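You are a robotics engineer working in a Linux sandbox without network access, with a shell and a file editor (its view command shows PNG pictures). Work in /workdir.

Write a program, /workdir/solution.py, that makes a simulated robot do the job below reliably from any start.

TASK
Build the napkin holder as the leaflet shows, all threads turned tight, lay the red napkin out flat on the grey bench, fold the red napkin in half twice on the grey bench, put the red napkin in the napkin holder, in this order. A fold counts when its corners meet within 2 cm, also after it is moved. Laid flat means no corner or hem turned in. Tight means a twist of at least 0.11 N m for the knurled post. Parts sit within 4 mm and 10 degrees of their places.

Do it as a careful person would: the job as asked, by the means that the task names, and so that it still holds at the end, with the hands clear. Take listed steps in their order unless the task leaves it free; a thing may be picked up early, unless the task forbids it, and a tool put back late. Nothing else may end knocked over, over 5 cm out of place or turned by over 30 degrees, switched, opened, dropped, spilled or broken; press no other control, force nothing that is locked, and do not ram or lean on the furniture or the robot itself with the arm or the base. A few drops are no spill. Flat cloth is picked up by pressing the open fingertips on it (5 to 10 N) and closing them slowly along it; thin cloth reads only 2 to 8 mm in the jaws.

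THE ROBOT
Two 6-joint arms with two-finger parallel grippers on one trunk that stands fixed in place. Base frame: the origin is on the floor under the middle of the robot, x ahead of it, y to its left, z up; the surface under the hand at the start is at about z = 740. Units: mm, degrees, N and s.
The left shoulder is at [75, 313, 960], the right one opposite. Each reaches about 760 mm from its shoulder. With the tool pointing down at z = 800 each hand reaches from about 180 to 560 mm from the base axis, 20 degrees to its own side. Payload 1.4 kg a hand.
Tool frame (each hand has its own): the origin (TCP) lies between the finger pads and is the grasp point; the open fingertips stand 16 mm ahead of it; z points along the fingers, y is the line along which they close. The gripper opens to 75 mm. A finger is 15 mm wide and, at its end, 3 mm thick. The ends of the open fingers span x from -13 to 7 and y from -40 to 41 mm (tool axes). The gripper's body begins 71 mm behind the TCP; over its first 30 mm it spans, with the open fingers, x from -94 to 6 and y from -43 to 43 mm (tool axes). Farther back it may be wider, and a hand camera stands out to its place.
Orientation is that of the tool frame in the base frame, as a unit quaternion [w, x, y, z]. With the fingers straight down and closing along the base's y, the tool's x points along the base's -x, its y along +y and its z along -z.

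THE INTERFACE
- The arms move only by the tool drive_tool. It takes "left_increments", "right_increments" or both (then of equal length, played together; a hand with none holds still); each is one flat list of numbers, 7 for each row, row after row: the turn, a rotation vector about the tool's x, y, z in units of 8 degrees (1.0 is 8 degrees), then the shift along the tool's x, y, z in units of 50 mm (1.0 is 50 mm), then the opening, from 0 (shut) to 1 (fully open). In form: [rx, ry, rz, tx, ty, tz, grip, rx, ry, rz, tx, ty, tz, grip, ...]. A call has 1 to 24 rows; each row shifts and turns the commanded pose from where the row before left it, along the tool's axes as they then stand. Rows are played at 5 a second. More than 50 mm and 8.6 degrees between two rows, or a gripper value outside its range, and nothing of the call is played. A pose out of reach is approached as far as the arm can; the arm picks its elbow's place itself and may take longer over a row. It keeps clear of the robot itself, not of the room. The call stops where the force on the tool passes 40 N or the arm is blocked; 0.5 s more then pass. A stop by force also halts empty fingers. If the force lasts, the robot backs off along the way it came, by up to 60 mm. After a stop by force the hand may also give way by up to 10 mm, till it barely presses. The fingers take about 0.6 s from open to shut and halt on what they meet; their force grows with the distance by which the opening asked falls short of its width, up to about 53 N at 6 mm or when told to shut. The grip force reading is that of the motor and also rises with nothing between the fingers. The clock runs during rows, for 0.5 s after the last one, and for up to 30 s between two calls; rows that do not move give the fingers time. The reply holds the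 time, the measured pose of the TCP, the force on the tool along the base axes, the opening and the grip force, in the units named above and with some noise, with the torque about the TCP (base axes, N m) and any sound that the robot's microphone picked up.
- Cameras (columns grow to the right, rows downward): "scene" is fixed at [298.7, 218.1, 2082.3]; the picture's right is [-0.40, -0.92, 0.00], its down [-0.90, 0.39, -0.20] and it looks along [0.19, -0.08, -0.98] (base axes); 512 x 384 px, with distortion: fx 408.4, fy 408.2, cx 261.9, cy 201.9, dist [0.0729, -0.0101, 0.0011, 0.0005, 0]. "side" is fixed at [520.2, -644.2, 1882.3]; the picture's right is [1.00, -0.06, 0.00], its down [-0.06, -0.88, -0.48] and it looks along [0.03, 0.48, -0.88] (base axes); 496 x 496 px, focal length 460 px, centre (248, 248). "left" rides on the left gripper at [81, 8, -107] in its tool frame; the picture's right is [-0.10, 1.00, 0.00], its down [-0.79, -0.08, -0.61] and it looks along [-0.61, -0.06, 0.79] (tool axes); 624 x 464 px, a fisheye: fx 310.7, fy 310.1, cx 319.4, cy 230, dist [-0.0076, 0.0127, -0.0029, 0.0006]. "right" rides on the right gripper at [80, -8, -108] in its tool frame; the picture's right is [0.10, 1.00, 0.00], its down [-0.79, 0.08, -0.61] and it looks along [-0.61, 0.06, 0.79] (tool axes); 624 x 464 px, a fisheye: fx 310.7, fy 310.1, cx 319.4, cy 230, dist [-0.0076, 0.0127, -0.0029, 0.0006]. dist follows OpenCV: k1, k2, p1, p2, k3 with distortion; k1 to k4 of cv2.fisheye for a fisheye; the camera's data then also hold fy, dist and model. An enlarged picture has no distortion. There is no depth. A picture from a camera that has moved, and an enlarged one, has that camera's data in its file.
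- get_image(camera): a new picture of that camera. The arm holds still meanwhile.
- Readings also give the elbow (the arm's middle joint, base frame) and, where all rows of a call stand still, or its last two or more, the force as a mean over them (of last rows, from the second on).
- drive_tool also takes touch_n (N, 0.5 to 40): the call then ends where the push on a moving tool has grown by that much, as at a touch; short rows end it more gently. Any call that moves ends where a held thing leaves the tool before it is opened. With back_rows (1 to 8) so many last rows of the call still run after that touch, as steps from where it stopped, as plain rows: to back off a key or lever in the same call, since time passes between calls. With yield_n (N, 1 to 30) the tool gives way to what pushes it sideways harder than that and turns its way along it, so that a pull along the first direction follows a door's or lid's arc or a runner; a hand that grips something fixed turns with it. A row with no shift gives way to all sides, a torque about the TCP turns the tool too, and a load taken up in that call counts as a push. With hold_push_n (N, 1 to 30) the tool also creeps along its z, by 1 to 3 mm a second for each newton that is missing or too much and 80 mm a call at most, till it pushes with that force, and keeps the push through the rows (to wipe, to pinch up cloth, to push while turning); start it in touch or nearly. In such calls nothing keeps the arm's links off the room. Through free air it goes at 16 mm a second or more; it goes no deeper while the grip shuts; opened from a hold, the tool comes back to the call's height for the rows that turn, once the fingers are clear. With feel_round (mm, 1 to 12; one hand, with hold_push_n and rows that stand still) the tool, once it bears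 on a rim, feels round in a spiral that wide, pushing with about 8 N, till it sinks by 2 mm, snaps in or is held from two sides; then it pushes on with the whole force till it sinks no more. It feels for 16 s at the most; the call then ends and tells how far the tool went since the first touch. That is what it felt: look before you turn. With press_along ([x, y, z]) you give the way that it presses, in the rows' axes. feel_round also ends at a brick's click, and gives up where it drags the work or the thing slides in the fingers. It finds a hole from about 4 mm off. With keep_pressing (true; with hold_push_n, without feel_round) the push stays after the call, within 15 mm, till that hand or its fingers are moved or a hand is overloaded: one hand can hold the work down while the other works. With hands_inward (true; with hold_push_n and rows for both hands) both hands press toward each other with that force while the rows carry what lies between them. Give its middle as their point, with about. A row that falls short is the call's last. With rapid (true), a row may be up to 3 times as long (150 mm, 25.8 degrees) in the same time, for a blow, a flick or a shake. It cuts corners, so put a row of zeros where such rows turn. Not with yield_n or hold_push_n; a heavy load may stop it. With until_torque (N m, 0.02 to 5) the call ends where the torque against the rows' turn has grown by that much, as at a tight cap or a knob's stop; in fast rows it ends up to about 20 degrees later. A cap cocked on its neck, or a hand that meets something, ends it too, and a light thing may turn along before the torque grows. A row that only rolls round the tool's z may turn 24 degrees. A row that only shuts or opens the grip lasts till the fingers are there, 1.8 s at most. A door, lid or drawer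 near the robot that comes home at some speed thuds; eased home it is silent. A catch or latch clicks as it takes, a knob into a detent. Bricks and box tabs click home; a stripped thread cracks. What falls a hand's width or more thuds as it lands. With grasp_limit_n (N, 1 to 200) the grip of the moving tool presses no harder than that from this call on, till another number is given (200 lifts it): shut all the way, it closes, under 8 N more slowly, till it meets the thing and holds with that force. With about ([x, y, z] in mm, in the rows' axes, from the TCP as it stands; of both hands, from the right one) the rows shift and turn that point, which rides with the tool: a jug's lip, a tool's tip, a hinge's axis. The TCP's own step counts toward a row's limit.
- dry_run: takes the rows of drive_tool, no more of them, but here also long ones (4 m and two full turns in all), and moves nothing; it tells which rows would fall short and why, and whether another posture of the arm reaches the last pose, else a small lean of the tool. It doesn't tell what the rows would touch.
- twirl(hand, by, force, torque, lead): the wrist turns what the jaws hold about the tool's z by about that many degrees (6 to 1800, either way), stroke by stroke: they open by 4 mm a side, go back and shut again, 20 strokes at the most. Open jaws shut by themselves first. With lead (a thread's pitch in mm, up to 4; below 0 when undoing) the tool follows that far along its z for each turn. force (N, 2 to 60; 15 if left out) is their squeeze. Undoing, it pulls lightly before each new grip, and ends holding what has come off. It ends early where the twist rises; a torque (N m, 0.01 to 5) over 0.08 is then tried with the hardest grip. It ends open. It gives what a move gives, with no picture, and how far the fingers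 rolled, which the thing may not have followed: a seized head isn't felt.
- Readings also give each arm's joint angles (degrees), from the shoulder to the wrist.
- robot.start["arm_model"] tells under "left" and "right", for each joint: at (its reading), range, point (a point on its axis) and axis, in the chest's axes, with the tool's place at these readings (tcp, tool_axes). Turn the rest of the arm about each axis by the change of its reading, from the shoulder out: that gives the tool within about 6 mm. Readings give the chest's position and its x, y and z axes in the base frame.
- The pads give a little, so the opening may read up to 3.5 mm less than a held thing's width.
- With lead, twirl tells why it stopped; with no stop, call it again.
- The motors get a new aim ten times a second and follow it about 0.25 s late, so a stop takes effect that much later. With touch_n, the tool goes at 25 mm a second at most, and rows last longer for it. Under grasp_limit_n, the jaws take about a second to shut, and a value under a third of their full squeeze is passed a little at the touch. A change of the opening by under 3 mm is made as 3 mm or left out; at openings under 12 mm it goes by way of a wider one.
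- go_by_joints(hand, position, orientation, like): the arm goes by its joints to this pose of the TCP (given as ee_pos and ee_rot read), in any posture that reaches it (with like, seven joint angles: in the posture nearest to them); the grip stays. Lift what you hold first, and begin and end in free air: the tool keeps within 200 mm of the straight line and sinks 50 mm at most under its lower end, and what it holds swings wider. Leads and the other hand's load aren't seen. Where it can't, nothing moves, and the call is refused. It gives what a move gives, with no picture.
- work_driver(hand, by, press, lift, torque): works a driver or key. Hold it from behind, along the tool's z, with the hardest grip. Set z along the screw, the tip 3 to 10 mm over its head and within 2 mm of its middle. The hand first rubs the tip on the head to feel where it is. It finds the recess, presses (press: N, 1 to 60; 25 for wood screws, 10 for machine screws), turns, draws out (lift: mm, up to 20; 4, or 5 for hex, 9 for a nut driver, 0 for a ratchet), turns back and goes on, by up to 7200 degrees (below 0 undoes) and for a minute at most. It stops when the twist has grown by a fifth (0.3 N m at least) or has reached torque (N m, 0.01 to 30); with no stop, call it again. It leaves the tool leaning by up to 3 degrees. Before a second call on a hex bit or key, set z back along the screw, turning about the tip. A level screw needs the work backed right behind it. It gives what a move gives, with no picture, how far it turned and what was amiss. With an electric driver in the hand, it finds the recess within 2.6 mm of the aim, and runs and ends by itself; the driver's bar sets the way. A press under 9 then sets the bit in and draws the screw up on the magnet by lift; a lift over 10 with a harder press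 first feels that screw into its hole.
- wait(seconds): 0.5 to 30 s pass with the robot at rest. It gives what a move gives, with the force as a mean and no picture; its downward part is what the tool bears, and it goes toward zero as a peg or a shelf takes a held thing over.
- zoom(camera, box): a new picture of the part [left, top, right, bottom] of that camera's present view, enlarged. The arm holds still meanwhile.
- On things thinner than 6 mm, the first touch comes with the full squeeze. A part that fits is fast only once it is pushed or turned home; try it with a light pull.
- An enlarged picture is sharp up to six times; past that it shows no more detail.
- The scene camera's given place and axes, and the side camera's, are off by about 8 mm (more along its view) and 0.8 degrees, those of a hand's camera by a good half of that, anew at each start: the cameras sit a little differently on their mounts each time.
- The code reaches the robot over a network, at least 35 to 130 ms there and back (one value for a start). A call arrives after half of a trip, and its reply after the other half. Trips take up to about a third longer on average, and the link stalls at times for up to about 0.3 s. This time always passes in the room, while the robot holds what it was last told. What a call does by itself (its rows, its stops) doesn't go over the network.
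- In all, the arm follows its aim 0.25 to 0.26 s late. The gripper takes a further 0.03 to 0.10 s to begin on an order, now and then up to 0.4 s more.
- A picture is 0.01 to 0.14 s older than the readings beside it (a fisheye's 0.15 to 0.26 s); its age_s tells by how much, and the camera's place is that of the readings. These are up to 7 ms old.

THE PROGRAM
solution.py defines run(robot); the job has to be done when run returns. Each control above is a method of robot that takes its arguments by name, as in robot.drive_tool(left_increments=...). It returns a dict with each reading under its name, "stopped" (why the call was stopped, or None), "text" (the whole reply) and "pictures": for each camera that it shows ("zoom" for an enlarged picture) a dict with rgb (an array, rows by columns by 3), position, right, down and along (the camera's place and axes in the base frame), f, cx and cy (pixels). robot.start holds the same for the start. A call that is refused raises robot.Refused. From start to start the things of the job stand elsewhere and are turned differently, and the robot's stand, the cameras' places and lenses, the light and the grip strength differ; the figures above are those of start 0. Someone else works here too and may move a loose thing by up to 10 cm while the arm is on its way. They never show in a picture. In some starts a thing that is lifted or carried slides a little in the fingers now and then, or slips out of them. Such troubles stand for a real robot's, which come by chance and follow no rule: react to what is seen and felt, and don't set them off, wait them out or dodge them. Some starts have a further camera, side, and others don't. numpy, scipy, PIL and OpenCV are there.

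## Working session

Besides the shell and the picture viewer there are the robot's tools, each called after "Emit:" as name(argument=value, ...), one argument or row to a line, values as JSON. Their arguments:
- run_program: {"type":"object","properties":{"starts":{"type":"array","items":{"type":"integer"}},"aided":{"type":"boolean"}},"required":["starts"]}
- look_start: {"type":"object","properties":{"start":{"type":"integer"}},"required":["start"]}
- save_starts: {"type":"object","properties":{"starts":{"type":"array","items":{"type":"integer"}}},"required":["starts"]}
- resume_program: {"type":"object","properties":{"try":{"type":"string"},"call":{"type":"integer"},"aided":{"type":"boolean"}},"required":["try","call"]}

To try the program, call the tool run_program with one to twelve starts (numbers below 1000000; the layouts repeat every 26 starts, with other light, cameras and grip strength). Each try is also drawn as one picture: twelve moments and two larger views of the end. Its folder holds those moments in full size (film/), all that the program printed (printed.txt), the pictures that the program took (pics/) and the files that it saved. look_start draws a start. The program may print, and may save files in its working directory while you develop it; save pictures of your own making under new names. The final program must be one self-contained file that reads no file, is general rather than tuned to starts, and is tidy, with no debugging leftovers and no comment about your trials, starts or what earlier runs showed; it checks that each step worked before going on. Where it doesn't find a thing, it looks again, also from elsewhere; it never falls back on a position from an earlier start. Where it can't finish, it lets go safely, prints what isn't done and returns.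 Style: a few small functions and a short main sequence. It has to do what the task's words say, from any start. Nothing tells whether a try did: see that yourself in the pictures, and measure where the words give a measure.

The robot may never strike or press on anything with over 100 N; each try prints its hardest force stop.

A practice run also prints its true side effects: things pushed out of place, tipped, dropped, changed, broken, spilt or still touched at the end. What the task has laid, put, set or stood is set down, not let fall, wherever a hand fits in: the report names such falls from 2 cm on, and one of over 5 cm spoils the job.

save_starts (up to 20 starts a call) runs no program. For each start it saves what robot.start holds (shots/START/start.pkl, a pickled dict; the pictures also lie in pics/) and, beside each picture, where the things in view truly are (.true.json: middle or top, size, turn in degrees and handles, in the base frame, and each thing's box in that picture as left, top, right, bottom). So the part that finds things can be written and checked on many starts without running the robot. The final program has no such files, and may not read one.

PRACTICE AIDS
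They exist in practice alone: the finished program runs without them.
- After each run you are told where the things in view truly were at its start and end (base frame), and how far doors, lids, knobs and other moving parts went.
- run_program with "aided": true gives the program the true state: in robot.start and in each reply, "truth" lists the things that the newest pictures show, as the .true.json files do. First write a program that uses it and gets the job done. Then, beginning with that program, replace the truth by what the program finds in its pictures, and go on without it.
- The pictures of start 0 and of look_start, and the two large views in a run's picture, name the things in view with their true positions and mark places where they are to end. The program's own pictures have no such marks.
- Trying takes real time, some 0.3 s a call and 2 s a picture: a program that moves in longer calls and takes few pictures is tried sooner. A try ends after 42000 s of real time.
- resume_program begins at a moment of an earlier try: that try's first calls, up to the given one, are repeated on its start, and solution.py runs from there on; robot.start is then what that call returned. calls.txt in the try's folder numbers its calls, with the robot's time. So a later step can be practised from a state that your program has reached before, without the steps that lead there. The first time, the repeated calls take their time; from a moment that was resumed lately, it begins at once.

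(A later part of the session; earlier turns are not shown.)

```bash
cd /workdir; cat src/d_survey.py src/g_cloth.py src/h_handling.py
```

```text
# ---------------------------------------------------------------- finding the bench and boards, and calibrating

WIDE_SEARCH, NEAR_SEARCH, FINE_SEARCH = (50, 35, 25, 18, 12, 8, 5, 3, 2), (16, 11, 8, 5, 3, 2), (6, 4, 3, 2)


class Plan:
    """A picture redrawn as seen from straight above, for one height."""

    def __init__(self, view, z, low, high, cell):
        self.low, self.cell = np.asarray(low, float), cell
        self.points = np.dstack(np.meshgrid(np.arange(low[0], high[0], cell), np.arange(low[1], high[1], cell), [z], indexing="ij"))
        pixels = view.project(self.points)
        self.seen = view.inside(pixels)
        self.rgb = sample(view.rgb, pixels)
        self.logs = np.log(cv2.GaussianBlur(self.rgb.astype(np.float32), (0, 0), 0.8) + 20)

    def cells(self, points):
        return (np.asarray(points)[..., :2] - self.low) / self.cell

    def place(self, cells):
        return self.low + np.asarray(cells) * self.cell


def best_rectangle(plan, score, half, band, yaws):
    """The flat pose of the rectangle that has the highest scores just inside and the lowest just outside."""
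    span = int((norm(half) + band) / plan.cell) + 1
    grid = np.dstack(np.mgrid[-span:span + 1, -span:span + 1]) * plan.cell
    best = (-np.inf, None)
    for yaw in yaws:
        over = (np.abs(grid @ turn(Z, yaw)[:2, :2]) - half).max(-1)
        kernel = np.float32(-np.sign(over) * (np.abs(over) < band))
        match = cv2.filter2D(np.float32(score * plan.seen), -1, kernel, borderType=cv2.BORDER_CONSTANT)
        cell = np.unravel_index(match.argmax(), match.shape)
        if match[cell] > best[0]:
            best = (match[cell], flat_pose(*plan.place(cell), yaw))
    return best[1]


def within(points, centre, half):
    return (np.abs(carry(inv(centre), points)[..., :2]) < half).all(-1)


def find_bench(view):
    """The bench is a cooler grey than the walls and the floor."""
    plan = Plan(view, BENCH_Z, (-300, -1400), (1400, 1000), 10.0)
    light, warmth = plan.logs.mean(-1), plan.logs[..., 0] - plan.logs[..., 2]
    plain = plan.seen & (light > np.median(light[plan.seen]) - 0.45) & (np.abs(warmth - np.median(warmth[plan.seen])) < 0.2)
    around = ndimage.uniform_filter(warmth * plain, 21) / np.maximum(ndimage.uniform_filter(1.0 * plain, 21), 1e-3)
    return best_rectangle(plan, np.clip(around - warmth, -0.03, 0.03) * plain, BENCH_SIZE / 2, 50, range(-60, 61, 3))


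def bench_colours(plan, bench):
    """Redness, yellowness and lightness, relative to the bench's grey."""
    logs = plan.logs - np.median(plan.logs[plan.seen & within(plan.points, bench, BENCH_SIZE / 2)], axis=0)
    return logs[..., 0] - logs[..., 1], logs[..., 1] - logs[..., 2], logs.mean(-1)


def find_boards(room, view):
    """Rough poses of the holder and the parts board, but for turns that leave their outlines alike."""
    plan = Plan(view, BENCH_Z + 8, (-200, -1100), (1000, 900), 5.0)
    red, yellow, _ = bench_colours(plan, room.bench)
    wood = (yellow > 0.2) & (red > 0.05) & (red < 1.3 * yellow) & within(plan.points, room.bench, BENCH_SIZE / 2)
    holder = best_rectangle(plan, wood, np.full(2, HOLDER_HALF), 40, range(0, 90, 2))
    wood &= ~within(plan.points, holder, HOLDER_HALF + 20)
    return holder, best_rectangle(plan, wood, BOARD_HALF, 40, range(0, 180, 2))


def own_hand(view, camera):
    """The looking hand, as a screen that hides things."""
    return [(camera[:1], gripper(view.width))] if view.hand else []


def oriented(view, guess, turns, mark, look):
    """Of the turns of a board that look alike, the one with its mark where the picture has it."""
    options = [guess @ turn(Z, a) for a in turns]
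    scores = [np.sort(sample(tone(view, look), view.project(carry(t, mark))[None])[0])[-len(mark) // 3:].mean() for t in options]
    return options[int(np.argmax(scores))]


SLOT_MARK = box(np.linspace(-30, 30, 7), (SLOT_Y - 3, SLOT_Y, SLOT_Y + 3), (SLOT_TOP - 2,))
STAND_MARK = box(np.linspace(-30, 30, 7), (-132, -128, -124), (25, 35, 45))


def calibrate_mount(hand, views):
    """Find how the camera sits on the hand from the fingers' outlines."""
    mount = Unknown(hand.mount, 4.0, 0.3)
    if fit([Sight(v, [mount], [], gripper(v.width, "dark")) for v in views], [mount], WIDE_SEARCH[1:]) < 0.5:
        raise Failed(f"the {hand.name} camera does not show the fingers")
    hand.mount = mount.value


class Calibration:
    """Joint offsets of both arms, the scene camera's pose and the boards' places, from sightings of the boards."""

    def __init__(self, room, scene):
        self.room, self.scene, self.sightings = room, scene, []
        self.guesses = (room.holder, room.board, scene.pose)
        self.x = np.zeros(30)
        self.spread = np.r_[[0.7, 0.9, 0.9, 4, 3, 3, 18, 14, 8] * 2, [25, 25, 3] * 2, [6, 6, 9, 0.6, 0.6, 0.6]]

    def add(self, view, name, reaches=WIDE_SEARCH):
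        hand, shape = view.hand, {"holder": HOLDER, "board": BOARD}[name]
        camera = Unknown(view.tool if hand else view.pose, 15 if hand else 25, 4 if hand else 1.5)
        chain = [camera, hand.mount] if hand else [camera]
        sight = Sight(view, chain, [getattr(self.room, name)], shape, own_hand(view, chain))
        if fit([sight], [camera], reaches) < 0.55:
            return False
        slop = np.diag(np.square([0.8] * 3 + [0.15] * 3 if hand else [0.3] * 3 + [0.02] * 3))
        self.sightings.append((hand, hand and inverse(hand.side, hand.read), name, inv(getattr(self.room, name)) @ camera.value,
                               np.linalg.inv(np.linalg.cholesky(camera.covariance + slop))))
        self.solve()
        return True

    def unpack(self, x):
        x = x * self.spread
        arms = {hand: (x[9 * i:9 * i + 6], x[9 * i + 6:9 * i + 9]) for i, hand in enumerate(self.room.rig.hands)}
        boards = {name: self.guesses[i] @ flat_pose(*x[18 + 3 * i:21 + 3 * i], z=0) for i, name in enumerate(("holder", "board"))}
        return arms, boards, self.guesses[2] @ twist(x[24:])

    def errors(self, x):
        arms, boards, scene = self.unpack(x)
        out = [x]
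        for hand, joints, name, seen, weight in self.sightings:
            camera = moved(forward(hand.side, joints + arms[hand][0]), arms[hand][1]) if hand else scene
            error = weight @ untwist(inv(boards[name] @ seen) @ camera)
            out.append(error / (1 + error @ error / 25) ** 0.25)
        return np.concatenate(out)

    def solve(self):
        self.x = least_squares(self.errors, self.x, method="lm", xtol=1e-3, ftol=1e-3).x
        arms, boards, self.room.rig.scene_pose = self.unpack(self.x)
        self.room.holder, self.room.board = boards["holder"], boards["board"]
        for hand, (offsets, base) in arms.items():
            hand.offsets, hand.base = offsets, base


def varied_lookouts(room, hand, point, distances, count):
    """Poses that see the point from above, with joint angles as unlike each other as can be."""
    tools = lookouts(room, hand, point, distances, 880)
    steep = -gaze_of(hand, tools, point)[:, 2] if len(tools) else np.zeros(0)
    tools = tools[steep > min(0.75, steep.max(initial=0) - 0.1)]
    joints, chosen = hand.joints(tools) * [2, 1, 1, 1, 1, 0.5], []
    gaps = np.full(len(tools), np.inf)
    while len(chosen) < min(count, len(tools)):
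        chosen.append(int(gaps.argmax()) if chosen else int(norm(joints - joints.mean(0)).argmin()))
        gaps = np.minimum(gaps, norm(joints - joints[chosen[-1]]))
    return tools[sorted(chosen, key=lambda i: joints[i, 5])]


def survey(room):
    """Find the bench, the holder and the parts board, and calibrate arms and cameras on them."""
    rig = room.rig
    room.bench = find_bench(View(rig.robot.start["pictures"]["scene"]))
    for hand in rig.hands:
        travel(room, hand, shift(240, 130 * hand.side, 990) @ turn(Z, -25 * hand.side) @ DOWN, JAW_SPAN)
    scene = rig.overview()
    room.holder, room.board = find_boards(room, scene)
    room.holder = oriented(rig.zoom(scene, carry(room.holder, HOLDER[0].points)), room.holder, (0, 90, 180, 270), SLOT_MARK, "dark")
    room.board = oriented(rig.zoom(scene, carry(room.board, BOARD[0].points * 1.1)), room.board, (0, 180), STAND_MARK, "teal")
    calibration = Calibration(room, scene)
    for name in ("holder", "board"):
        calibration.add(rig.zoom(scene, carry(getattr(room, name), box((-170, 170), (-170, 170), (0,)))), name, WIDE_SEARCH[2:])
        scene.pose = rig.scene_pose
    rest(room, *rig.hands)
    for hand, own, far in ((rig.right, "holder", "board"), (rig.left, "board", "holder")):
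        views = [look_at(room, hand, at(getattr(room, own)), 380, lowest=900)]
        for opening in (40, JAW_SPAN):
            hand.jaws(opening)
            views.append(hand.picture())
        calibrate_mount(hand, views)
        good = 0
        for name, distances, count in ((own, (300, 400), 6), (far, (450, 560), 2)):
            for tool in varied_lookouts(room, hand, at(getattr(room, name)), distances, count):
                travel(room, hand, tool)
                good += calibration.add(hand.picture(), name, WIDE_SEARCH if good < 3 else NEAR_SEARCH)
        if good < 3:
            raise Failed(f"the {hand.name} camera does not show the boards")
        rest(room, hand)
    return calibration


# ---------------------------------------------------------------- seeing the napkin

CLOTH_Z = BENCH_Z + 2


def disc(radius):
    return cv2.getStructuringElement(cv2.MORPH_ELLIPSE, (2 * int(radius) + 1,) * 2)


class Cloth:
    """The napkin's outline on the bench, as seen in one picture."""

    def __init__(self, room, view, z=CLOTH_Z, cell=1.0):
        corners = view.on_level(box((0, view.size[0] - 1), (0, view.size[1] - 1), (0,))[:, :2], z)
        self.plan = plan = Plan(view, z, np.maximum(corners.min(0)[:2], (0, -900)), np.minimum(corners.max(0)[:2], (1000, 600)), cell)
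        logs = plan.logs - room.grey
        self.red = red = (logs[..., 0] - logs[..., 1]) * plan.seen
        yellow = logs[..., 1] - logs[..., 2]
        strong = np.uint8((red > 0.4) & (red > 1.8 * yellow))
        strong = cv2.morphologyEx(strong, cv2.MORPH_OPEN, disc(1.5 / cell))
        mask = cv2.morphologyEx(strong, cv2.MORPH_CLOSE, disc(14 / cell))
        mask |= cv2.dilate(mask, disc(5 / cell)) & cv2.morphologyEx(np.uint8((red > 0.1) & (red > yellow)), cv2.MORPH_OPEN, disc(2 / cell)) & (logs.mean(-1) > -0.1) & (red < 0.3)
        contours = cv2.findContours(mask, cv2.RETR_EXTERNAL, cv2.CHAIN_APPROX_NONE)[0]
        if not contours:
            raise Failed("the napkin is not in sight")
        contour = max(contours, key=cv2.contourArea)
        self.mask = cv2.drawContours(np.zeros_like(mask), [contour], 0, 1, -1)
        self.depth = cv2.distanceTransform(self.mask, cv2.DIST_L2, 5) * cell
        self.area = self.mask.sum() * cell ** 2
        line = plan.place(contour[:, 0, ::-1])
        gone = np.r_[0, np.cumsum(norm(np.diff(ndimage.gaussian_filter1d(line, 2, axis=0, mode="wrap"), axis=0)))]
        self.outline = np.stack([np.interp(np.arange(0, gone[-1]), gone, c) for c in line.T], -1)
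        self.centre = plan.place(np.argwhere(self.mask).mean(0))

    def read(self, image, points):
        cells = self.plan.cells(points)[..., ::-1]
        return sample(np.float32(image), cells.reshape(-1, 1, 2)).reshape(cells.shape[:-1])

    def tips(self, arm=26):
        """The outline's outward kinks: (place, direction inward, angle)."""
        ahead, behind = (unit(np.roll(self.outline, s, 0) - self.outline) for s in (-arm, arm))
        angle = np.degrees(np.arccos(np.clip((ahead * behind).sum(1), -1, 1)))
        inward = unit(ahead + behind)
        angle[self.read(self.mask, self.outline + 8 * inward) < 0.5] = 180
        found = []
        for i in np.flatnonzero((angle == ndimage.minimum_filter1d(angle, arm, mode="wrap")) & (angle < 150)):
            sides = [np.take(self.outline, i + s * np.arange(5, arm + 4), 0, mode="wrap") for s in (1, -1)]
            ways = [unit(side[-8:].mean(0) - side[:8].mean(0)) for side in sides]
            meet = np.linalg.lstsq(np.c_[ways[0], -ways[1]], sides[1].mean(0) - sides[0].mean(0), rcond=None)[0]
            place = sides[0].mean(0) + meet[0] * ways[0]
            if norm(place - self.outline[i]) < 7:
                found.append((place, unit(ways[0] + ways[1]), np.degrees(np.arccos(ways[0] @ ways[1]))))
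            else:
                found.append((self.outline[i], inward[i], angle[i]))
        return found


# ---------------------------------------------------------------- handling the napkin

FINGER_END = 16.0
ARM_STIFFNESS = 0.55  # N per mm


def leaning(hand, point, pitch, wrist):
    """The tool pose at a point, leaning outward by `pitch`, with the last two joints at `wrist`."""
    local = turn(Y, -pitch) @ turn(X, hand.side * (wrist[0] + hand.offsets[4] - 90)) @ turn(Z, hand.side * (wrist[1] + hand.offsets[5])) @ DOWN
    reach, offset = point - hand.base - shoulder(hand.side), local[:3, :3] @ WRIST_IN_TOOL
    return pose(point, turn(Z, heading(reach) + np.degrees(np.arcsin(np.clip(offset[1] / norm(reach[:2]), -1, 1)))) @ local)


def pitch_of(hand, tool):
    q = hand.joints(tool) + hand.offsets
    return 180 - q[1:4].sum()


def upright(hand, point, wrist=None, pitch=0.0, slack=4.0):
    """The reachable tool pose at a point whose outward lean is nearest to `pitch`."""
    wrist = hand.joints(hand.aim)[4:] if wrist is None else wrist
    pitches = sorted(np.arange(-60, 140, 2.5), key=lambda p: abs(p - pitch))
    tools = np.array([leaning(hand, point, p, wrist) for p in pitches])
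    room = hand.slack(tools)
    return tools[np.argmax(room >= min(slack, room.max()))]


def pinch_poses(hand, point, across):
    """Reachable tool poses that set both fingertips on a point of the bench, the most upright first."""
    tools = np.array([shift(point[0], point[1], CLOTH_Z) @ turn(Z, heading(across) + yaw) @ turn(Y, lean) @ DOWN @ shift(z=-FINGER_END)
                      for lean in (0, -10, 10, -20, 20, -30, 30, -40, 40) for yaw in (-90, 90)])
    return tools[hand.slack(tools) > 3]


def pinch(room, hand, tool, opening=30.0, press=7.0, steps=5):
    """Press the open fingertips on the cloth and close them."""
    travel(room, hand, moved(tool, 45 * Z), opening)
    hand.go(moved(tool, 6 * Z), 20)
    hand.settle(moved(tool, 6 * Z), 2.0, 2)
    hand.nudge(-8 * Z, 8)
    aim = hand.aim
    widths = [opening] * 3 + list(np.linspace(opening, 0, steps + 1)[1:]) + [0] * 3
    room.rig.drive({hand: [(aim @ shift(0.05 * (i % 2)), w) for i, w in enumerate(widths)]}, hold_push_n=press)
    hand.command = hand.read @ shift(z=press / ARM_STIFFNESS)


def resync(*hands):
    for hand in hands:
        hand.command = hand.read.copy()


def sweep(rig, stops, step=30.0, **options):
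    """Move hands together through poses, given as equally long lists."""
    paths = {hand: [] for hand in stops}
    last = {hand: hand.aim for hand in stops}
    for goals in zip(*stops.values()):
        count = max(len(hand.line(goal, step, last[hand])) for hand, goal in zip(stops, goals))
        for hand, goal in zip(stops, goals):
            paths[hand] += [(blend(last[hand], goal, (i + 1) / count), hand.opening) for i in range(count)]
            last[hand] = goal
    return rig.drive(paths, **options)


def tow(rig, ways, wrists=None, pitch=0.0, step=30.0):
    """Carry pinched cloth along polygons, one for each hand; on the first leg the hands turn to `wrists` and `pitch`."""
    stops = {hand: np.r_[[at(hand.aim)], way] for hand, way in ways.items()}
    gone = np.r_[0, np.cumsum(np.max([norm(np.diff(way, axis=0)) for way in stops.values()], 0) + 1e-3)]
    marks = np.concatenate([np.linspace(a, b, int((b - a) / step) + 2)[1:] for a, b in zip(gone, gone[1:])])
    for hand, way in stops.items():
        points = np.stack([np.interp(marks, gone, c) for c in way.T], -1)
        first = np.r_[hand.joints(hand.aim)[4:], pitch_of(hand, hand.aim)]
        last = np.r_[wrists[hand] if wrists else first[:2], first[2] if pitch is None else pitch]
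        angles = first + np.minimum(marks / gone[1], 1)[:, None] * (last - first)
        stops[hand] = [upright(hand, p, a[:2], a[2]) for p, a in zip(points, angles)]
    return sweep(rig, stops, step + 5)


def park(room, *hands):
    for hand in hands:
        travel(room, hand, shift(190, 470 * hand.side, 980) @ turn(Z, 30 * hand.side) @ DOWN)


def let_go(room, *hands, opening=30.0):
    room.rig.drive({hand: [(hand.aim, opening)] * 2 + [(p, opening) for p in hand.line(upright(hand, at(hand.aim) + 70 * Z, pitch=pitch_of(hand, hand.aim)), 25)] for hand in hands})


NAPKIN = 360.0


def pinch_places(cloth, tip, opening):
    """(middle, closing direction) of the pinch nearest to a tip that has both fingertips on the cloth."""
    place, inward = tip[:2]
    across = np.array([-inward[1], inward[0]])
    spots = place + np.array([a * inward + b * across for a in range(6, 70, 2) for b in range(-20, 21, 2)])
    depth = np.minimum(*(cloth.read(cloth.depth, spots + s * opening / 2 * across) for s in (1, -1)))
    cost = norm(spots - place) + 1000 * (depth < 5)
    return spots[cost.argmin()], across


def stretch(rig, most, lag=11.0):
    """Move the hands apart till the cloth between them is taut; returns their distance."""
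    way = unit((at(rig.left.aim) - at(rig.right.aim)) * [1, 1, 0])

    def spans():
        return [(at(a) - at(b)) @ way for a, b in ((rig.left.aim, rig.right.aim), (rig.left.pose, rig.right.pose))]

    def widen(by):
        sweep(rig, {hand: [moved(hand.aim, hand.side * by / 2 * way)] for hand in rig.hands}, 10)

    widen(8)
    rest_lag = np.subtract(*spans())
    while spans()[0] < most:
        widen(min(24, most + 1 - spans()[0]))
        print('      stretch', np.round(spans(), 1), rig.left.force @ way, rig.right.force @ way, rig.left.width, rig.right.width)
        if np.subtract(*spans()) - rest_lag > lag:
            widen(spans()[1] - spans()[0])
            break
    return spans()[1]


SIDEWAYS = attitudes((45, 60, 75, 90, 105), 15)


def snatch_poses(room, hand, point, run_up=70.0):
    """Reachable, free tool poses that come at a point in the air from the side."""
    tools = SIDEWAYS.copy()
    tools[:, :3, 3] = point
    tools = tools[(hand.slack(tools) > 4) & (hand.slack(tools @ shift(z=-run_up)) > 3)]
    return tools[np.minimum(room.clearance(hand, tools, JAW_SPAN), room.clearance(hand, tools @ shift(z=-run_up), JAW_SPAN)) > 5]
```

```bash
cd /workdir; cat dev/devtail.py tests/common.py tests/fling1.py tests/fold1.py dev/util.py dev/m.sh dev/vc.py build.py
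```

```text
import pickle as _pk, time as _tm
np.set_printoptions(precision=1, suppress=True, linewidth=170)
class _Log:
    """dev wrapper: records every call"""
    def __init__(s, robot):
        s._r = robot; s.start = robot.start; s.Refused = robot.Refused; s.n = 0; s.last = robot.start; s.truth = robot.start.get('truth', [])
        s.f = open('calls.pkl', 'wb'); _pk.dump(('start', {}, robot.start), s.f); s.t0 = _tm.time()
    def __getattr__(s, name):
        def call(**k):
            r = getattr(s._r, name)(**k); s.n += 1; s.last = r
            if 'truth' in r: s.truth = r['truth']
            _pk.dump((name, k, r), s.f); s.f.flush()
            if r.get('stopped'): print('   [%d stopped] %s' % (s.n, r['stopped'][:150]))
            for key in r:
                if 'sound' in key or 'heard' in key: print('   [%d %s] %s' % (s.n, key, r[key]))
            return r
        return call
def things(rig, name):
    return [t for t in rig.robot.truth if t['name'] == name]
class _P(_pk.Pickler):
    def persistent_id(s, o):
        if isinstance(o, _Log): return 'robot'
        if isinstance(o, type) and globals().get(o.__name__) is o: return 'G:' + o.__name__
    def reducer_override(s, o):
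        if globals().get(type(o).__name__) is type(o) and not isinstance(o, _Log):
            d = dict(o.__dict__)
            if isinstance(o, View): d['tones'] = {}
            return (object.__new__, (type(o),), d)
        return NotImplemented
def checkpoint(room, name, extra=None):
    n = room.rig.robot.n
    with open(f'ck_{n}.pkl', 'wb') as f: _P(f).dump((room, extra, n))
    print(f'[checkpoint {name}: call {n}]')
def restore(robot, run, n):
    class U(_pk.Unpickler):
        def persistent_load(s, i): return robot if i == 'robot' else globals()[i[2:]]
    room, extra, robot.n = U(open(f'/workdir/runs/{run}/ck_{n}.pkl', 'rb')).load()
    return room, extra
def keep(view, name):
    cv2.imwrite(name + '.png', view.rgb[..., ::-1])
    d = {k: v for k, v in view.__dict__.items() if k not in ('tones', 'hand')}; d['hand'] = view.hand.name if view.hand else None
    _pk.dump(d, open(name + '.pk', 'wb'))
import os as _os
def start_no(): return int(_os.getcwd().split('start')[-1].split('_')[0])
def surveyed(robot):
    """dev: survey with cache per start number"""
    path = f'/workdir/cache/{start_no()}.pkl'
    room = Room(robot); rig = room.rig
    if _os.path.exists(path):
        d = _pk.load(open(path, 'rb'))
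        room.bench, room.holder, room.board, rig.scene_pose = d['room']
        for h in rig.hands: h.offsets, h.base, h.mount = d[h.name]
        for h in rig.hands: h.follow(h.arc(rest_pose(h)) + [rest_pose(h)])
    else:
        survey(room)
        _pk.dump({'room': (room.bench, room.holder, room.board, rig.scene_pose), **{h.name: (h.offsets, h.base, h.mount) for h in rig.hands}}, open(path, 'wb'))
    robot.get_image(camera='scene')
    t = [t for t in robot.truth if t['name'] == 'napkin holder' and 'centre' in t]
    b = [t for t in robot.truth if t['name'] == 'rail board']
    room.off = np.zeros(3)
    if t: room.off[:2] = (at(room.holder) - t[0]['centre'])[:2] if not b else ((at(room.holder) - t[0]['centre'] + at(room.board) - b[0]['centre']) / 2)[:2]
    return room
def true_corners(room):
    room.rig.robot.get_image(camera='scene')
    n = things(room.rig, 'red napkin')[0]
    return np.array(n['own_corners']) + room.off, n['lies_open']
def see(room, name=None, low=(180, -330), high=(760, 400)):
    rig = room.rig; v = rig.overview()
    if not hasattr(room, 'grey'):
        P = Plan(v, 740, (0, -900), (1000, 600), 10.0); room.grey = np.median(P.logs[P.seen & within(P.points, room.bench, BENCH_SIZE / 2)], 0)
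    z = rig.zoom(v, box((low[0], high[0]), (low[1], high[1]), (740,)))
    z.truth = [t for t in rig.robot.truth if t['name'] == 'red napkin']; z.grey = room.grey; z.off = room.off
    if name: keep(z, name)
    return Cloth(room, z)
def clock(room, what):
    print(f'{what}: sim {room.rig.reply["time"]:.0f} real {_tm.time() - room.rig.robot.t0:.0f} call {room.rig.robot.n}')
import traceback as _tb, builtins as _bi
_logf = open('log.txt', 'w')
def print(*a, **k):
    _bi.print(*a, file=_logf, flush=True)
def say(*a):
    print(*a); _bi.print(*a)
def guard(f):
    def run(robot):
        try: f(_Log(robot))
        except Exception as e:
            print(_tb.format_exc()); say('EXC', repr(e)[:150], [f'{x.name}:{x.lineno}' for x in _tb.extract_tb(e.__traceback__)[-4:]])
    return run
def lane(room):
    h = carry(room.holder, HOLDER[0].points)[:, 1].max(); b = carry(room.board, BOARD[0].points)[:, 1].min()
    return carry(room.bench, (-BENCH_SIZE[0] / 2, 0, 0))[0], (h + b) / 2
def pinch2(room, h, tool, opening, press, step=6.0, watch=None):
    rig = room.rig
    def snap(n):
        if watch: keep(rig.zoom(h.picture(), carry(h.pose, box((-25, 25), (-50, 50), (16,)))), watch + n)
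    travel(room, h, moved(tool, 35 * Z), opening); h.go(moved(tool, 6 * Z), 20); h.settle(moved(tool, 6 * Z), 1.5, 2); h.nudge(-8 * Z, 8)
    h.follow([h.aim] * 5, hold_push_n=press); e1 = untwist(inv(tool) @ h.pose); snap('a'); aim = h.aim
    ws = list(np.linspace(opening, 0, int(round(opening / step)) + 1)[1:]); ws = [w for w in ws if w > 11] + [0]
    rig.drive({h: [(aim @ shift(0.6 * (i % 2)), v) for i, v in enumerate(ws)]}, hold_push_n=press); snap('c')
    e2 = untwist(inv(tool) @ h.pose)
    h.command = h.read @ shift(z=press / ARM_STIFFNESS)
    say(watch, h.name, 'o', opening, 'p', press, 'w', h.width, 'q6 %.0f' % h.joints(tool)[5], 'drift', e2[:2]); print(e1, e2)
    return h.width > 0.3
def best_pinch(h, p, across, inward=None):
    t = pinch_poses(h, p, across); t = t[t[:, 2, 2] < t[0, 2, 2] + 0.001]
    return t[np.argmin(np.abs(h.joints(t)[:, 5]))]
LEANS = sorted(np.arange(-40, 90, 2.5), key=abs)
def leaned(hand, tool, slack=4.0):
    axis = np.cross((at(tool) - shoulder(hand.side)) * [1, 1, 0], Z)
    tools = np.array([pose(at(tool), turn(axis, p) @ tool) for p in LEANS])
    room = hand.slack(tools)
    return tools[np.argmax(room >= min(slack, room.max()))]
def glide(rig, ways, step=30.0, **options):
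    stops = {h: [] for h in ways}; last = {h: h.aim for h in ways}
    for goals in zip(*ways.values()):
        n = max(len(h.line(g, step, last[h])) for h, g in zip(ways, goals))
        for h, g in zip(ways, goals):
            stops[h] += [leaned(h, pose(at(last[h]) + (at(g) - at(last[h])) * (i + 1) / n, blend(last[h], g, (i + 1) / n))) for i in range(n)]; last[h] = g
    return sweep(rig, stops, step + 5, **options)
def down(p, yaw, pitch=0.0):
    return pose(p, turn(Y, pitch) @ turn(Z, yaw) @ DOWN)
def report(room, name):
    park(room, *room.rig.hands); see(room, name); tc, o = true_corners(room); say(name, o, tc.round().tolist()); checkpoint(room, name); clock(room, name)
    return tc
def corners(room, what=''):
    tc, o = true_corners(room); say(what, o, tc.round().astype(int).tolist()); return tc
def touch(room, h, tool, opening, press):
    travel(room, h, moved(tool, 35 * Z), opening); h.go(moved(tool, 6 * Z), 20); h.nudge(-8 * Z, 8)
    h.follow([h.aim] * 3, hold_push_n=press)
def rub(room, h, a, b, press=4, opening=0, across=None, step=12):
    across = np.array([-(b - a)[1], (b - a)[0]]) if across is None else across
    tool = best_pinch(h, a, across); touch(room, h, tool, opening, press)
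    h.go(moved(h.aim, np.r_[b - a, 0]), step, hold_push_n=press); e = at(h.pose)
    h.command = h.read @ shift(z=press / ARM_STIFFNESS); h.nudge(50 * Z, 25); resync(h)
def spread(room, h, p, across, opening=60, press=8):
    tool = best_pinch(h, p, across); touch(room, h, tool, 0, press); aim = h.aim
    room.rig.drive({h: [(aim @ shift(0.6 * (i % 2)), v) for i, v in enumerate(np.linspace(13, opening, 8))]}, hold_push_n=press)
    h.command = h.read @ shift(z=press / ARM_STIFFNESS); h.nudge(50 * Z, 25); resync(h)
def touch(room, h, tool, opening, press):
    travel(room, h, moved(tool, 30 * Z), opening); h.go(moved(tool, 4 * Z), 20); h.settle(moved(tool, 4 * Z), 2.5, 1); h.nudge(-(5 + 0.8 * press / ARM_STIFFNESS) * Z, 5)
    h.follow([h.aim] * 5, hold_push_n=press)
def rub(room, h, a, b, press=4, opening=0, across=None, step=6):
    across = np.array([-(b - a)[1], (b - a)[0]]) if across is None else across
    tool = best_pinch(h, a, across); touch(room, h, tool, opening, press); s = carry(h.pose, (0, 0, 16)); f = h.force[2]
    h.go(moved(h.aim, np.r_[b - a, 0]), step, hold_push_n=press); e = carry(h.pose, (0, 0, 16)); say('   rub', s, e - s, f, h.force, 'lean', round(np.degrees(np.arccos(-tool[2, 2]))))
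    h.command = h.read @ shift(z=press / ARM_STIFFNESS); h.nudge(50 * Z, 25); resync(h)
def sidez(room, name, pts):
    v = room.rig.picture('side'); u = np.clip(v.project(pts), 0, 495); a = u.min(0) - 10; b = u.max(0) + 10
    keep(View(room.rig.robot.zoom(camera='side', box=[int(max(a[0], 0)), int(max(a[1], 0)), int(min(b[0], 496)), int(min(b[1], 496))])['pictures']['zoom']), name)
def snapshot(h, name):
    keep(h.rig.zoom(h.picture(), carry(h.pose, box((-25, 25), (-50, 50), (16,)))), name)
def pinches(room, tools, opening, press, watch=None, step=6.0):
    rig = room.rig
    for h, t in tools.items(): travel(room, h, moved(t, 30 * Z), opening)
    sweep(rig, {h: [moved(t, 4 * Z)] for h, t in tools.items()}, 20); rig.settle({h: moved(t, 4 * Z) for h, t in tools.items()}, 1.5, 2)
    sweep(rig, {h: [moved(h.aim, -(5 + 0.7 * press / ARM_STIFFNESS) * Z)] for h in tools}, 5)
    rig.drive({h: [(h.aim, opening)] * 4 for h in tools}, hold_push_n=press)
    e1 = {h: untwist(inv(t) @ h.pose) for h, t in tools.items()}; f = {h: h.force[2] for h in tools}
    if watch:
        for h in tools: snapshot(h, watch + h.name[0] + 'a')
    ws = list(np.linspace(opening, 0, int(round(opening / step)) + 1)[1:]); ws = [w for w in ws if w > 11] + [0]
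    rig.drive({h: [(h.aim @ shift(0.6 * (i % 2)), v) for i, v in enumerate(ws)] for h in tools}, hold_push_n=press)
    for h, t in tools.items():
        if watch: snapshot(h, watch + h.name[0] + 'c')
        say(watch, h.name, 'o', opening, 'p', press, 'f', f[h], 'w', h.width, 'q6 %.0f' % h.joints(t)[5], e1[h][:3], untwist(inv(t) @ h.pose)[:3])
        h.command = h.read @ shift(z=press / ARM_STIFFNESS)
    sweep(rig, {h: [moved(h.aim, (30 + press / ARM_STIFFNESS) * Z)] for h in tools}, 15); resync(*tools)
    return [h.width > 0.3 for h in tools]
def hem_tool(h, p, across):
    t = pinch_poses(h, p, across); t = t[t[:, 2, 2] < t[0, 2, 2] + 0.001]
    return t[np.argmax(h.slack(t))]
def yaw_of(t): return heading(-t[:3, 0])
TIP = np.array([0, 0, 16.])
def rocked(t, a): return t @ pose(TIP) @ turn(X, a) @ pose(-TIP)
def pinches(room, tools, opening, press, watch=None, rock=0.0, step=5.0, lift=True, cycles=1):
    rig = room.rig
    for h, t in tools.items(): travel(room, h, moved(t, 30 * Z), opening)
    sweep(rig, {h: [moved(t, 4 * Z)] for h, t in tools.items()}, 20); rig.settle({h: moved(t, 4 * Z) for h, t in tools.items()}, 1.5, 2)
    base = {h: moved(h.aim, -6 * Z) for h in tools}
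    def aim(h, share=1.0, a=0.0): return h.pushing(rocked(base[h], a), -share * press * Z, TIP)
    rig.drive({h: [(aim(h, s, rock * s), opening) for s in (0, 0.3, 0.6, 1, 1)] for h in tools})
    e1 = {h: untwist(inv(t) @ h.pose) for h, t in tools.items()}; f = {h: h.force for h in tools}
    if watch:
        for h in tools: snapshot(h, watch + h.name[0] + 'a')
    ws = list(np.linspace(opening, 0, int(round(opening / step)) + 1)[1:]); ws = [w for w in ws if w > 11]
    rocks = rock * np.cos(np.linspace(0, np.pi * cycles, len(ws) + 1)[1:])
    rig.drive({h: [(aim(h, 1, a) @ shift(0.6 * (i % 2)), v) for i, (v, a) in enumerate(zip(ws + [0, 0], [*rocks, 0, 0]))] for h in tools})
    for h, t in tools.items():
        if watch: snapshot(h, watch + h.name[0] + 'c')
        say(h.name, at(t)[:2].round(), 'o', opening, 'p', press, 'rock', rock, 'w', h.width); print(f[h], e1[h], untwist(inv(t) @ h.pose))
    ok = [h.width > 0.3 for h in tools]
    if not lift: rig.drive({h: [(aim(h) @ shift(0.6 * (i % 2)), v) for i, v in enumerate(np.linspace(13, opening, 4))] for h in tools})
    sweep(rig, {h: [base[h], moved(base[h], 30 * Z)] for h in tools}, 15)
    return ok
def lean_path(hand, tools, most, slack=5.0):
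    leans = np.arange(0, 111, 2.5)
    def leant(tool, p): return pose(at(tool), turn(np.cross((at(tool) - shoulder(hand.side)) * [1, 1, 0], Z), p) @ tool)
    need = []
    for tool in tools:
        room = hand.slack(np.array([leant(tool, p) for p in leans])); need.append(leans[np.argmax(room >= min(slack, room.max()))])
    i = np.arange(len(need)); need = (np.array(need) - most * np.abs(i[:, None] - i)).max(1)
    return [leant(t, p) for t, p in zip(tools, need)]
@guard
def run(robot):
    room, _ = restore(robot, '027_start2', 278); rig = room.rig
    R, L = rig.right, rig.left
    front, yc = lane(room); span = 355; H = 330
    def both(x, z): return {h: leaned(h, down((front + x, yc + h.side * span / 2, BENCH_Z + z), -90 * h.side, -0.12 * z), 8) for h in rig.hands}
    def go(*keys, step=30): return sweep(rig, {h: [both(*k)[h] for k in keys] for h in rig.hands}, step)
    def fling(name, keys, tail):
        go((200, 260), (keys[0][0] - 60, 390), (keys[0][0], 370), step=45); rig.update(robot.wait(seconds=1.0)); go(keys[0], step=15); rig.update(robot.wait(seconds=0.5)); corners(room, 'hang')
        t0 = rig.reply['time']; r = rig.drive({h: [(p, 0) for p in lean_path(h, [down((front + x, yc + h.side * span / 2, BENCH_Z + z), -90 * h.side, -0.12 * z) for x, z in keys], 14, 8)[1:]] for h in rig.hands}, rapid=True)
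        corners(room, f'{name} {r} {rig.reply["time"] - t0:.1f}'); go(*tail); corners(room, f'   {L.width} {R.width}'); see(room, name)
    fling('f1', [(450, 345), (320, 335), (195, 265), (105, 150), (60, 70)], [(40, 60)])
    fling('f2', [(450, 345), (400, 345), (280, 310), (170, 220), (90, 120), (60, 70)], [(40, 60)])
    fling('f3', [(450, 345), (380, 335), (310, 305), (240, 262), (175, 200), (115, 135), (60, 70)], [(40, 60)])
    fling('f4', [(400, 345), (265, 310), (160, 210), (85, 100)], [(40, 60)])
    checkpoint(room, 'down')
    go((30, 45), (42, 25), (52, 18), step=12); snapshot(L, 'l0'); snapshot(R, 'r0')
    rig.drive({h: [(moved(h.aim, -w / 2 * X), w) for w in (13, 26, 40, 55)] for h in rig.hands})
    sweep(rig, {h: [moved(h.aim, 60 * Z)] for h in rig.hands})
    report(room, 's3')
def gaps(tc): return [round(float(norm(tc[a] - tc[b]))) for a, b in itertools.combinations(range(4), 2)]
@guard
def run(robot):
    room, _ = restore(robot, '030_start2', 334); rig = room.rig
    R, L = rig.right, rig.left
    front, yc = lane(room); tc = corners(room)[:, :2]
    e = unit(tc[0] - tc[1]); n = np.array([e[1], -e[0]])
    tools = {L: hem_tool(L, (tc[0] + tc[3]) / 2 - 14 * e, n), R: hem_tool(R, (tc[1] + tc[2]) / 2 + 14 * e, n)}
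    if not all(pinches(room, tools, 40, 12, 'P')): return
    yaws = {h: 90 * np.sign(yaw_of(t)) for h, t in tools.items()}; span = 342
    def path(h, keys, most=14): return lean_path(h, [down((front + x, yc + h.side * span / 2, BENCH_Z + z), yaws[h], p) for x, z, p in keys], most, 8)
    def go(*keys, step=30): return sweep(rig, {h: path(h, keys, 50) for h in rig.hands}, step)
    go((190, 130, -5), (250, 205, -20)); rig.update(robot.wait(seconds=1)); tc = corners(room); sidez(room, 'side', np.r_[tc, [at(L.pose), at(R.pose)]]); checkpoint(room, 'up1')
    go((250, 185, -20))
    rig.drive({h: [(p, 0) for p in path(h, [(250, 185, -20), (160, 165, -20), (90, 100, -25), (60, 50, -30)])[1:]] for h in rig.hands}, rapid=True)
    go((45, 24, -30)); corners(room)
    rig.drive({h: [(h.aim, 14), (h.aim @ shift(z=-15), 20), (h.aim @ shift(z=-40), 20)] for h in rig.hands})
    sweep(rig, {h: [moved(h.aim, 50 * Z)] for h in rig.hands})
    tc = report(room, 'fold1'); say(gaps(tc)); tc = tc[:, :2]
    e = unit(tc[0] + tc[3] - tc[1] - tc[2]); n = np.array([e[1], -e[0]]); mid = tc.mean(0) - 92 * n
    tool = hem_tool(R, mid, e)
    if not all(pinches(room, {R: tool}, 50, 12, 'Q')): return
    yaw = yaw_of(tool)
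    def path2(keys, most=14): return lean_path(R, [pose((mid[0], mid[1] + y, BENCH_Z + z), turn(X, p) @ turn(Z, yaw) @ DOWN) for y, z, p in keys], most, 8)
    sweep(rig, {R: path2([(0, 120, 0), (50, 205, 20)], 50)}); rig.update(robot.wait(seconds=1)); tc = corners(room); sidez(room, 'side2', np.r_[tc, [at(R.pose)]]); checkpoint(room, 'up2')
    keep(L.picture(), 'lv')
    sweep(rig, {R: path2([(50, 185, 20)])})
    R.follow(path2([(50, 185, 20), (-40, 165, 20), (-110, 100, 25), (-140, 50, 30)])[1:], rapid=True)
    sweep(rig, {R: path2([(-155, 26, 30)])}); corners(room)
    rig.drive({R: [(R.aim, 14), (R.aim @ shift(z=-15), 22), (R.aim @ shift(z=-45), 22)]}); R.nudge(50 * Z)
    tc = report(room, 'fold2'); say(gaps(tc))
import json,pickle,sys
sys.path.insert(0,'/workdir/dev')
from lib import *
from PIL import Image
from mont import mont
np.set_printoptions(precision=2,suppress=True,linewidth=170)
def loadpic(path):
    d=json.load(open(path.replace('.png','.json'))); d['rgb']=np.array(Image.open(path).convert('RGB')); return View(d)
def calls(run):
    f=open(f'/workdir/runs/{run}/calls.pkl','rb'); out=[]
    while True:
        try: out.append(pickle.load(f))
        except EOFError: return out
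def save(p,rgb): Image.fromarray(rgb).save(p)
def shot(i): return pickle.load(open(f'/workdir/shots/{i}/start.pkl','rb'))
def truth(i): return json.load(open(f'/workdir/shots/{i}/pics/000_scene.true.json'))['things']
def readpose(r,h):
    w,x,y,z=r[h+'_ee_rot']; return pose(r[h+'_ee_pos'],Rotation.from_quat([x,y,z,w]).as_matrix())
def draw(sights,scale=1,crop=False):
    v=sights[0].view; im=cv2.resize(v.rgb,None,fx=scale,fy=scale,interpolation=cv2.INTER_CUBIC); U=[]
    for s in sights:
        p=s.contour(4.0)[0]; U.append(v.pixels(p))
        for u in v.pixels(p): cv2.circle(im,tuple(int(a*16) for a in (u+.5)*scale-.5),12,(255,0,255),-1,cv2.LINE_AA,4)
        if hasattr(s,'rays'):
            ok=np.abs(s.misses())<2.5*s.noise
            for u,o in zip(v.pixels(s.rays),ok): cv2.circle(im,tuple(int(a*16) for a in (u+.5)*scale-.5),12,(0,255,0) if o else (255,0,0),-1,cv2.LINE_AA,4)
    if crop and len(np.concatenate(U)):
        U=np.concatenate(U)*scale; a=np.maximum(U.min(0)-25,0).astype(int); b=(U.max(0)+25).astype(int); im=im[a[1]:b[1],a[0]:b[0]]
    return im
def handviews(run):
    """(hand, view, last reading) for each hand picture"""
    out=[];last=None
    for n,a,r in calls(run):
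        if 'left_ee_pos' in r: last=r
        if n=='get_image' and a['camera'] in('left','right'): out.append((a['camera'],View(r['pictures'][a['camera']]),last))
    return out
def sildist(solids,T,rays):
    d=[(rays@s.placed(T).outline()[2].T).max(1) for s in solids if s.look]
    return np.min(d,0)
def refine_shape(P,sigma,groups,iters=3):
    """groups: list of (unknowns,[(sight,shapefn)]); joint GN with Schur complement"""
    P0=P.copy();P=P.copy()
    for it in range(iters):
        A=np.diag(1/sigma**2);b=(P-P0)/sigma**2;keep=[];allr=[]
        for us,ss in groups:
            def f(P): return np.concatenate([sildist(fn(P),s.relation(),s.rays)*s.view.focal[0]/s.noise for s,fn in ss])
            r=f(P);allr.append(r);w=1/(1+(r/2)**2)**2
            Jp=np.array([(f(P+0.02*e)-r)/0.02 for e in np.eye(len(P))]);Ju=[]
            for u in us:
                for k in range(6):
                    u.step[k]+=.005;Ju.append((f(P)-r)/.005);u.step[k]-=.005
            Ju=np.array(Ju);st=np.concatenate([u.step for u in us])
            C=np.linalg.inv((Ju*w)@Ju.T+np.eye(len(st)));B=(Jp*w)@Ju.T;g=(Ju*w)@r+st
            A+=(Jp*w)@Jp.T-B@C@B.T;b+=(Jp*w)@r-B@C@g;keep.append((us,C,B,g))
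        dP=-np.linalg.solve(A,b);P+=dP
        for us,C,B,g in keep:
            for u,d in zip(us,(-C@(g+B.T@dP)).reshape(-1,6)): u.step+=d
        print('med',np.median(np.abs(np.concatenate(allr))),P)
    return P
def kept(run,name):
    v=object.__new__(View); v.__dict__=pickle.load(open(f'/workdir/runs/{run}/{name}.pk','rb')); v.tones={}; return v
def loadck(run,n):
    import lib
    class U(pickle.Unpickler):
        def persistent_load(s,i): return None if i=='robot' else getattr(lib,i[2:])
    return U(open(f'/workdir/runs/{run}/ck_{n}.pkl','rb')).load()[:2]
def drawcloth(c,extra=(),scale=1.0,pad=40):
    im=c.plan.rgb.copy(); P=lambda p: tuple(int(round(v)) for v in c.plan.cells(p)[::-1])
    for p in c.outline[::3]: im[P(p)[::-1]]=(255,255,0)
    for t in c.tips():
        p,d,a=t[:3]; cv2.line(im,P(p),P(p+20*d),(0,0,255),1); cv2.putText(im,'%d'%a,P(p-18*d),0,.4,(0,0,0),1)
    for i,p in enumerate(extra): cv2.circle(im,P(p),4,(0,255,0),1); cv2.putText(im,str(i),P(p),0,.45,(0,255,255),1)
    u=c.plan.cells(c.outline); a=np.maximum(u.min(0)-pad,0).astype(int); b=(u.max(0)+pad).astype(int)
    return cv2.resize(im[a[0]:b[0],a[1]:b[1]],None,fx=scale,fy=scale,interpolation=cv2.INTER_CUBIC)
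#!/bin/bash
# m.sh RUN cols size names... : montage with equal tile height; name@ = plan view of cloth
python3 - "$@" <<'PY'
import sys,os; sys.path.insert(0,'/workdir/dev')
from vc import *
run,cols,size=sys.argv[1],int(sys.argv[2]),int(sys.argv[3]); ims=[];lab=[]
for n in sys.argv[4:]:
    if '_start' in n: run=n; continue
    if not os.path.exists(f'/workdir/runs/{run}/{n.rstrip("@")}.png'): continue
    if n.endswith('@'):
        c=cl(run,n[:-1]); im=drawcloth(c,c.tc,1,30); n+=' %.2f'%c.open
    else: im=np.array(Image.open(f'/workdir/runs/{run}/{n}.png').convert('RGB'))
    k=size/max(im.shape[:2]); ims.append(cv2.resize(im,None,fx=k,fy=k,interpolation=cv2.INTER_AREA)); lab.append(run.split('start')[1]+' '+n)
mont(ims or [np.zeros((9,9,3),np.uint8)],'/workdir/a.png',cols,1,lab or [''])
PY
from util import *
class Rm: pass
def cl(run,name):
    v=kept(run,name); r=Rm(); r.grey=v.grey; c=Cloth(r,v); c.tc=(np.array(v.truth[0]['own_corners'])+v.off)[:,:2] if v.truth else []; c.open=v.truth[0]['lies_open'] if v.truth else 0
    return c
if __name__=='__main__':
    cols=int(sys.argv[1]); sc=float(sys.argv[2]); ims=[];lab=[]
    for a in sys.argv[3:]:
        if '_start' in a: run=a; continue
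        try: c=cl(run,a)
        except FileNotFoundError: continue
        ims.append(drawcloth(c,c.tc,sc,30)); lab.append(f'{run[4:]} {a} {c.open} {np.sqrt(c.area):.0f}')
    mont(ims,'a.png',cols,1,lab)
"""build.py [test.py]: concatenate src/*.py (+ dev tail + test) into solution.py"""
import sys,glob
src=''.join(open(f).read() for f in sorted(glob.glob('/workdir/src/*.py')))
open('/workdir/dev/lib.py','w').write(src)
if len(sys.argv)>1:
    src+=open('/workdir/dev/devtail.py').read()+'\n'+''.join(open(f).read()+'\n' for f in sys.argv[1:])
compile(src,'solution.py','exec')
open('/workdir/solution.py','w').write(src)
```

```bash
cd /workdir; cat runs/031_start2/log.txt; ls runs/031_start2; dev/m.sh 031_start2 3 520 fold1@ Qra Qrc side2 lv fold2@
```

```text
 0.99 [[247, 303, 741], [242, -70, 741], [608, -74, 741], [612, 295, 742]]
left [429. 285.] o 40 p 12 rock 0.0 w 1.6
[-0.7  0.2 12.7] [-0.2 -0.6  3.9  0.4 -0.3  0.4] [ 0.8 -5.5  4.   1.1  0.2  0.1]
right [425. -58.] o 40 p 12 rock 0.0 w 1.8
[ 1.3  0.3 13.3] [-1.1 -0.2  2.5 -0.4 -0.2 -0.5] [ 0.5  1.1  2.5 -0.7  0.1 -0.4]
 0.12 [[502, 303, 753], [502, -72, 746], [519, -73, 751], [506, 296, 758]]
[checkpoint up1: call 356]
 0.49 [[468, 307, 741], [472, -68, 741], [473, -69, 742], [470, 300, 743]]
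fold1 0.49 [[469.0, 307.0, 741.0], [471.0, -67.0, 741.0], [472.0, -69.0, 742.0], [471.0, 300.0, 743.0]]
[checkpoint fold1: call 367]
fold1: sim 517 real 78 call 367
[374, 376, 8, 2, 367, 369]
right [376. 117.] o 50 p 12 rock 0.0 w 2.1
[ 4.   4.4 16.7] [ 1.5  1.2 -1.9 -0.2  0.3 -0.1] [ 1.1  1.4 -1.6 -0.2  0.2  0.1]
 0.09 [[446, 229, 741], [461, 187, 741], [473, 166, 741], [428, 223, 741]]
[checkpoint up2: call 383]
 0.25 [[436, 158, 742], [444, 123, 741], [466, 110, 741], [419, 154, 749]]
fold2 0.26 [[436.0, 158.0, 742.0], [444.0, 123.0, 741.0], [466.0, 110.0, 741.0], [419.0, 154.0, 748.0]]
[checkpoint fold2: call 395]
fold2: sim 547 real 172 call 395
[36, 57, 18, 26, 40, 65]
Pla.pk
Pla.png
Plc.pk
Plc.png
Pra.pk
Pra.png
Prc.pk
Prc.png
Qra.pk
Qra.png
Qrc.pk
Qrc.png
calls.pkl
calls.txt
ck_356.pkl
ck_367.pkl
ck_383.pkl
ck_395.pkl
film
film.png
fold1.pk
fold1.png
fold2.pk
fold2.png
log.txt
lv.pk
lv.png
pics
printed.txt
side.pk
side.png
side2.pk
side2.png
solution.py
```

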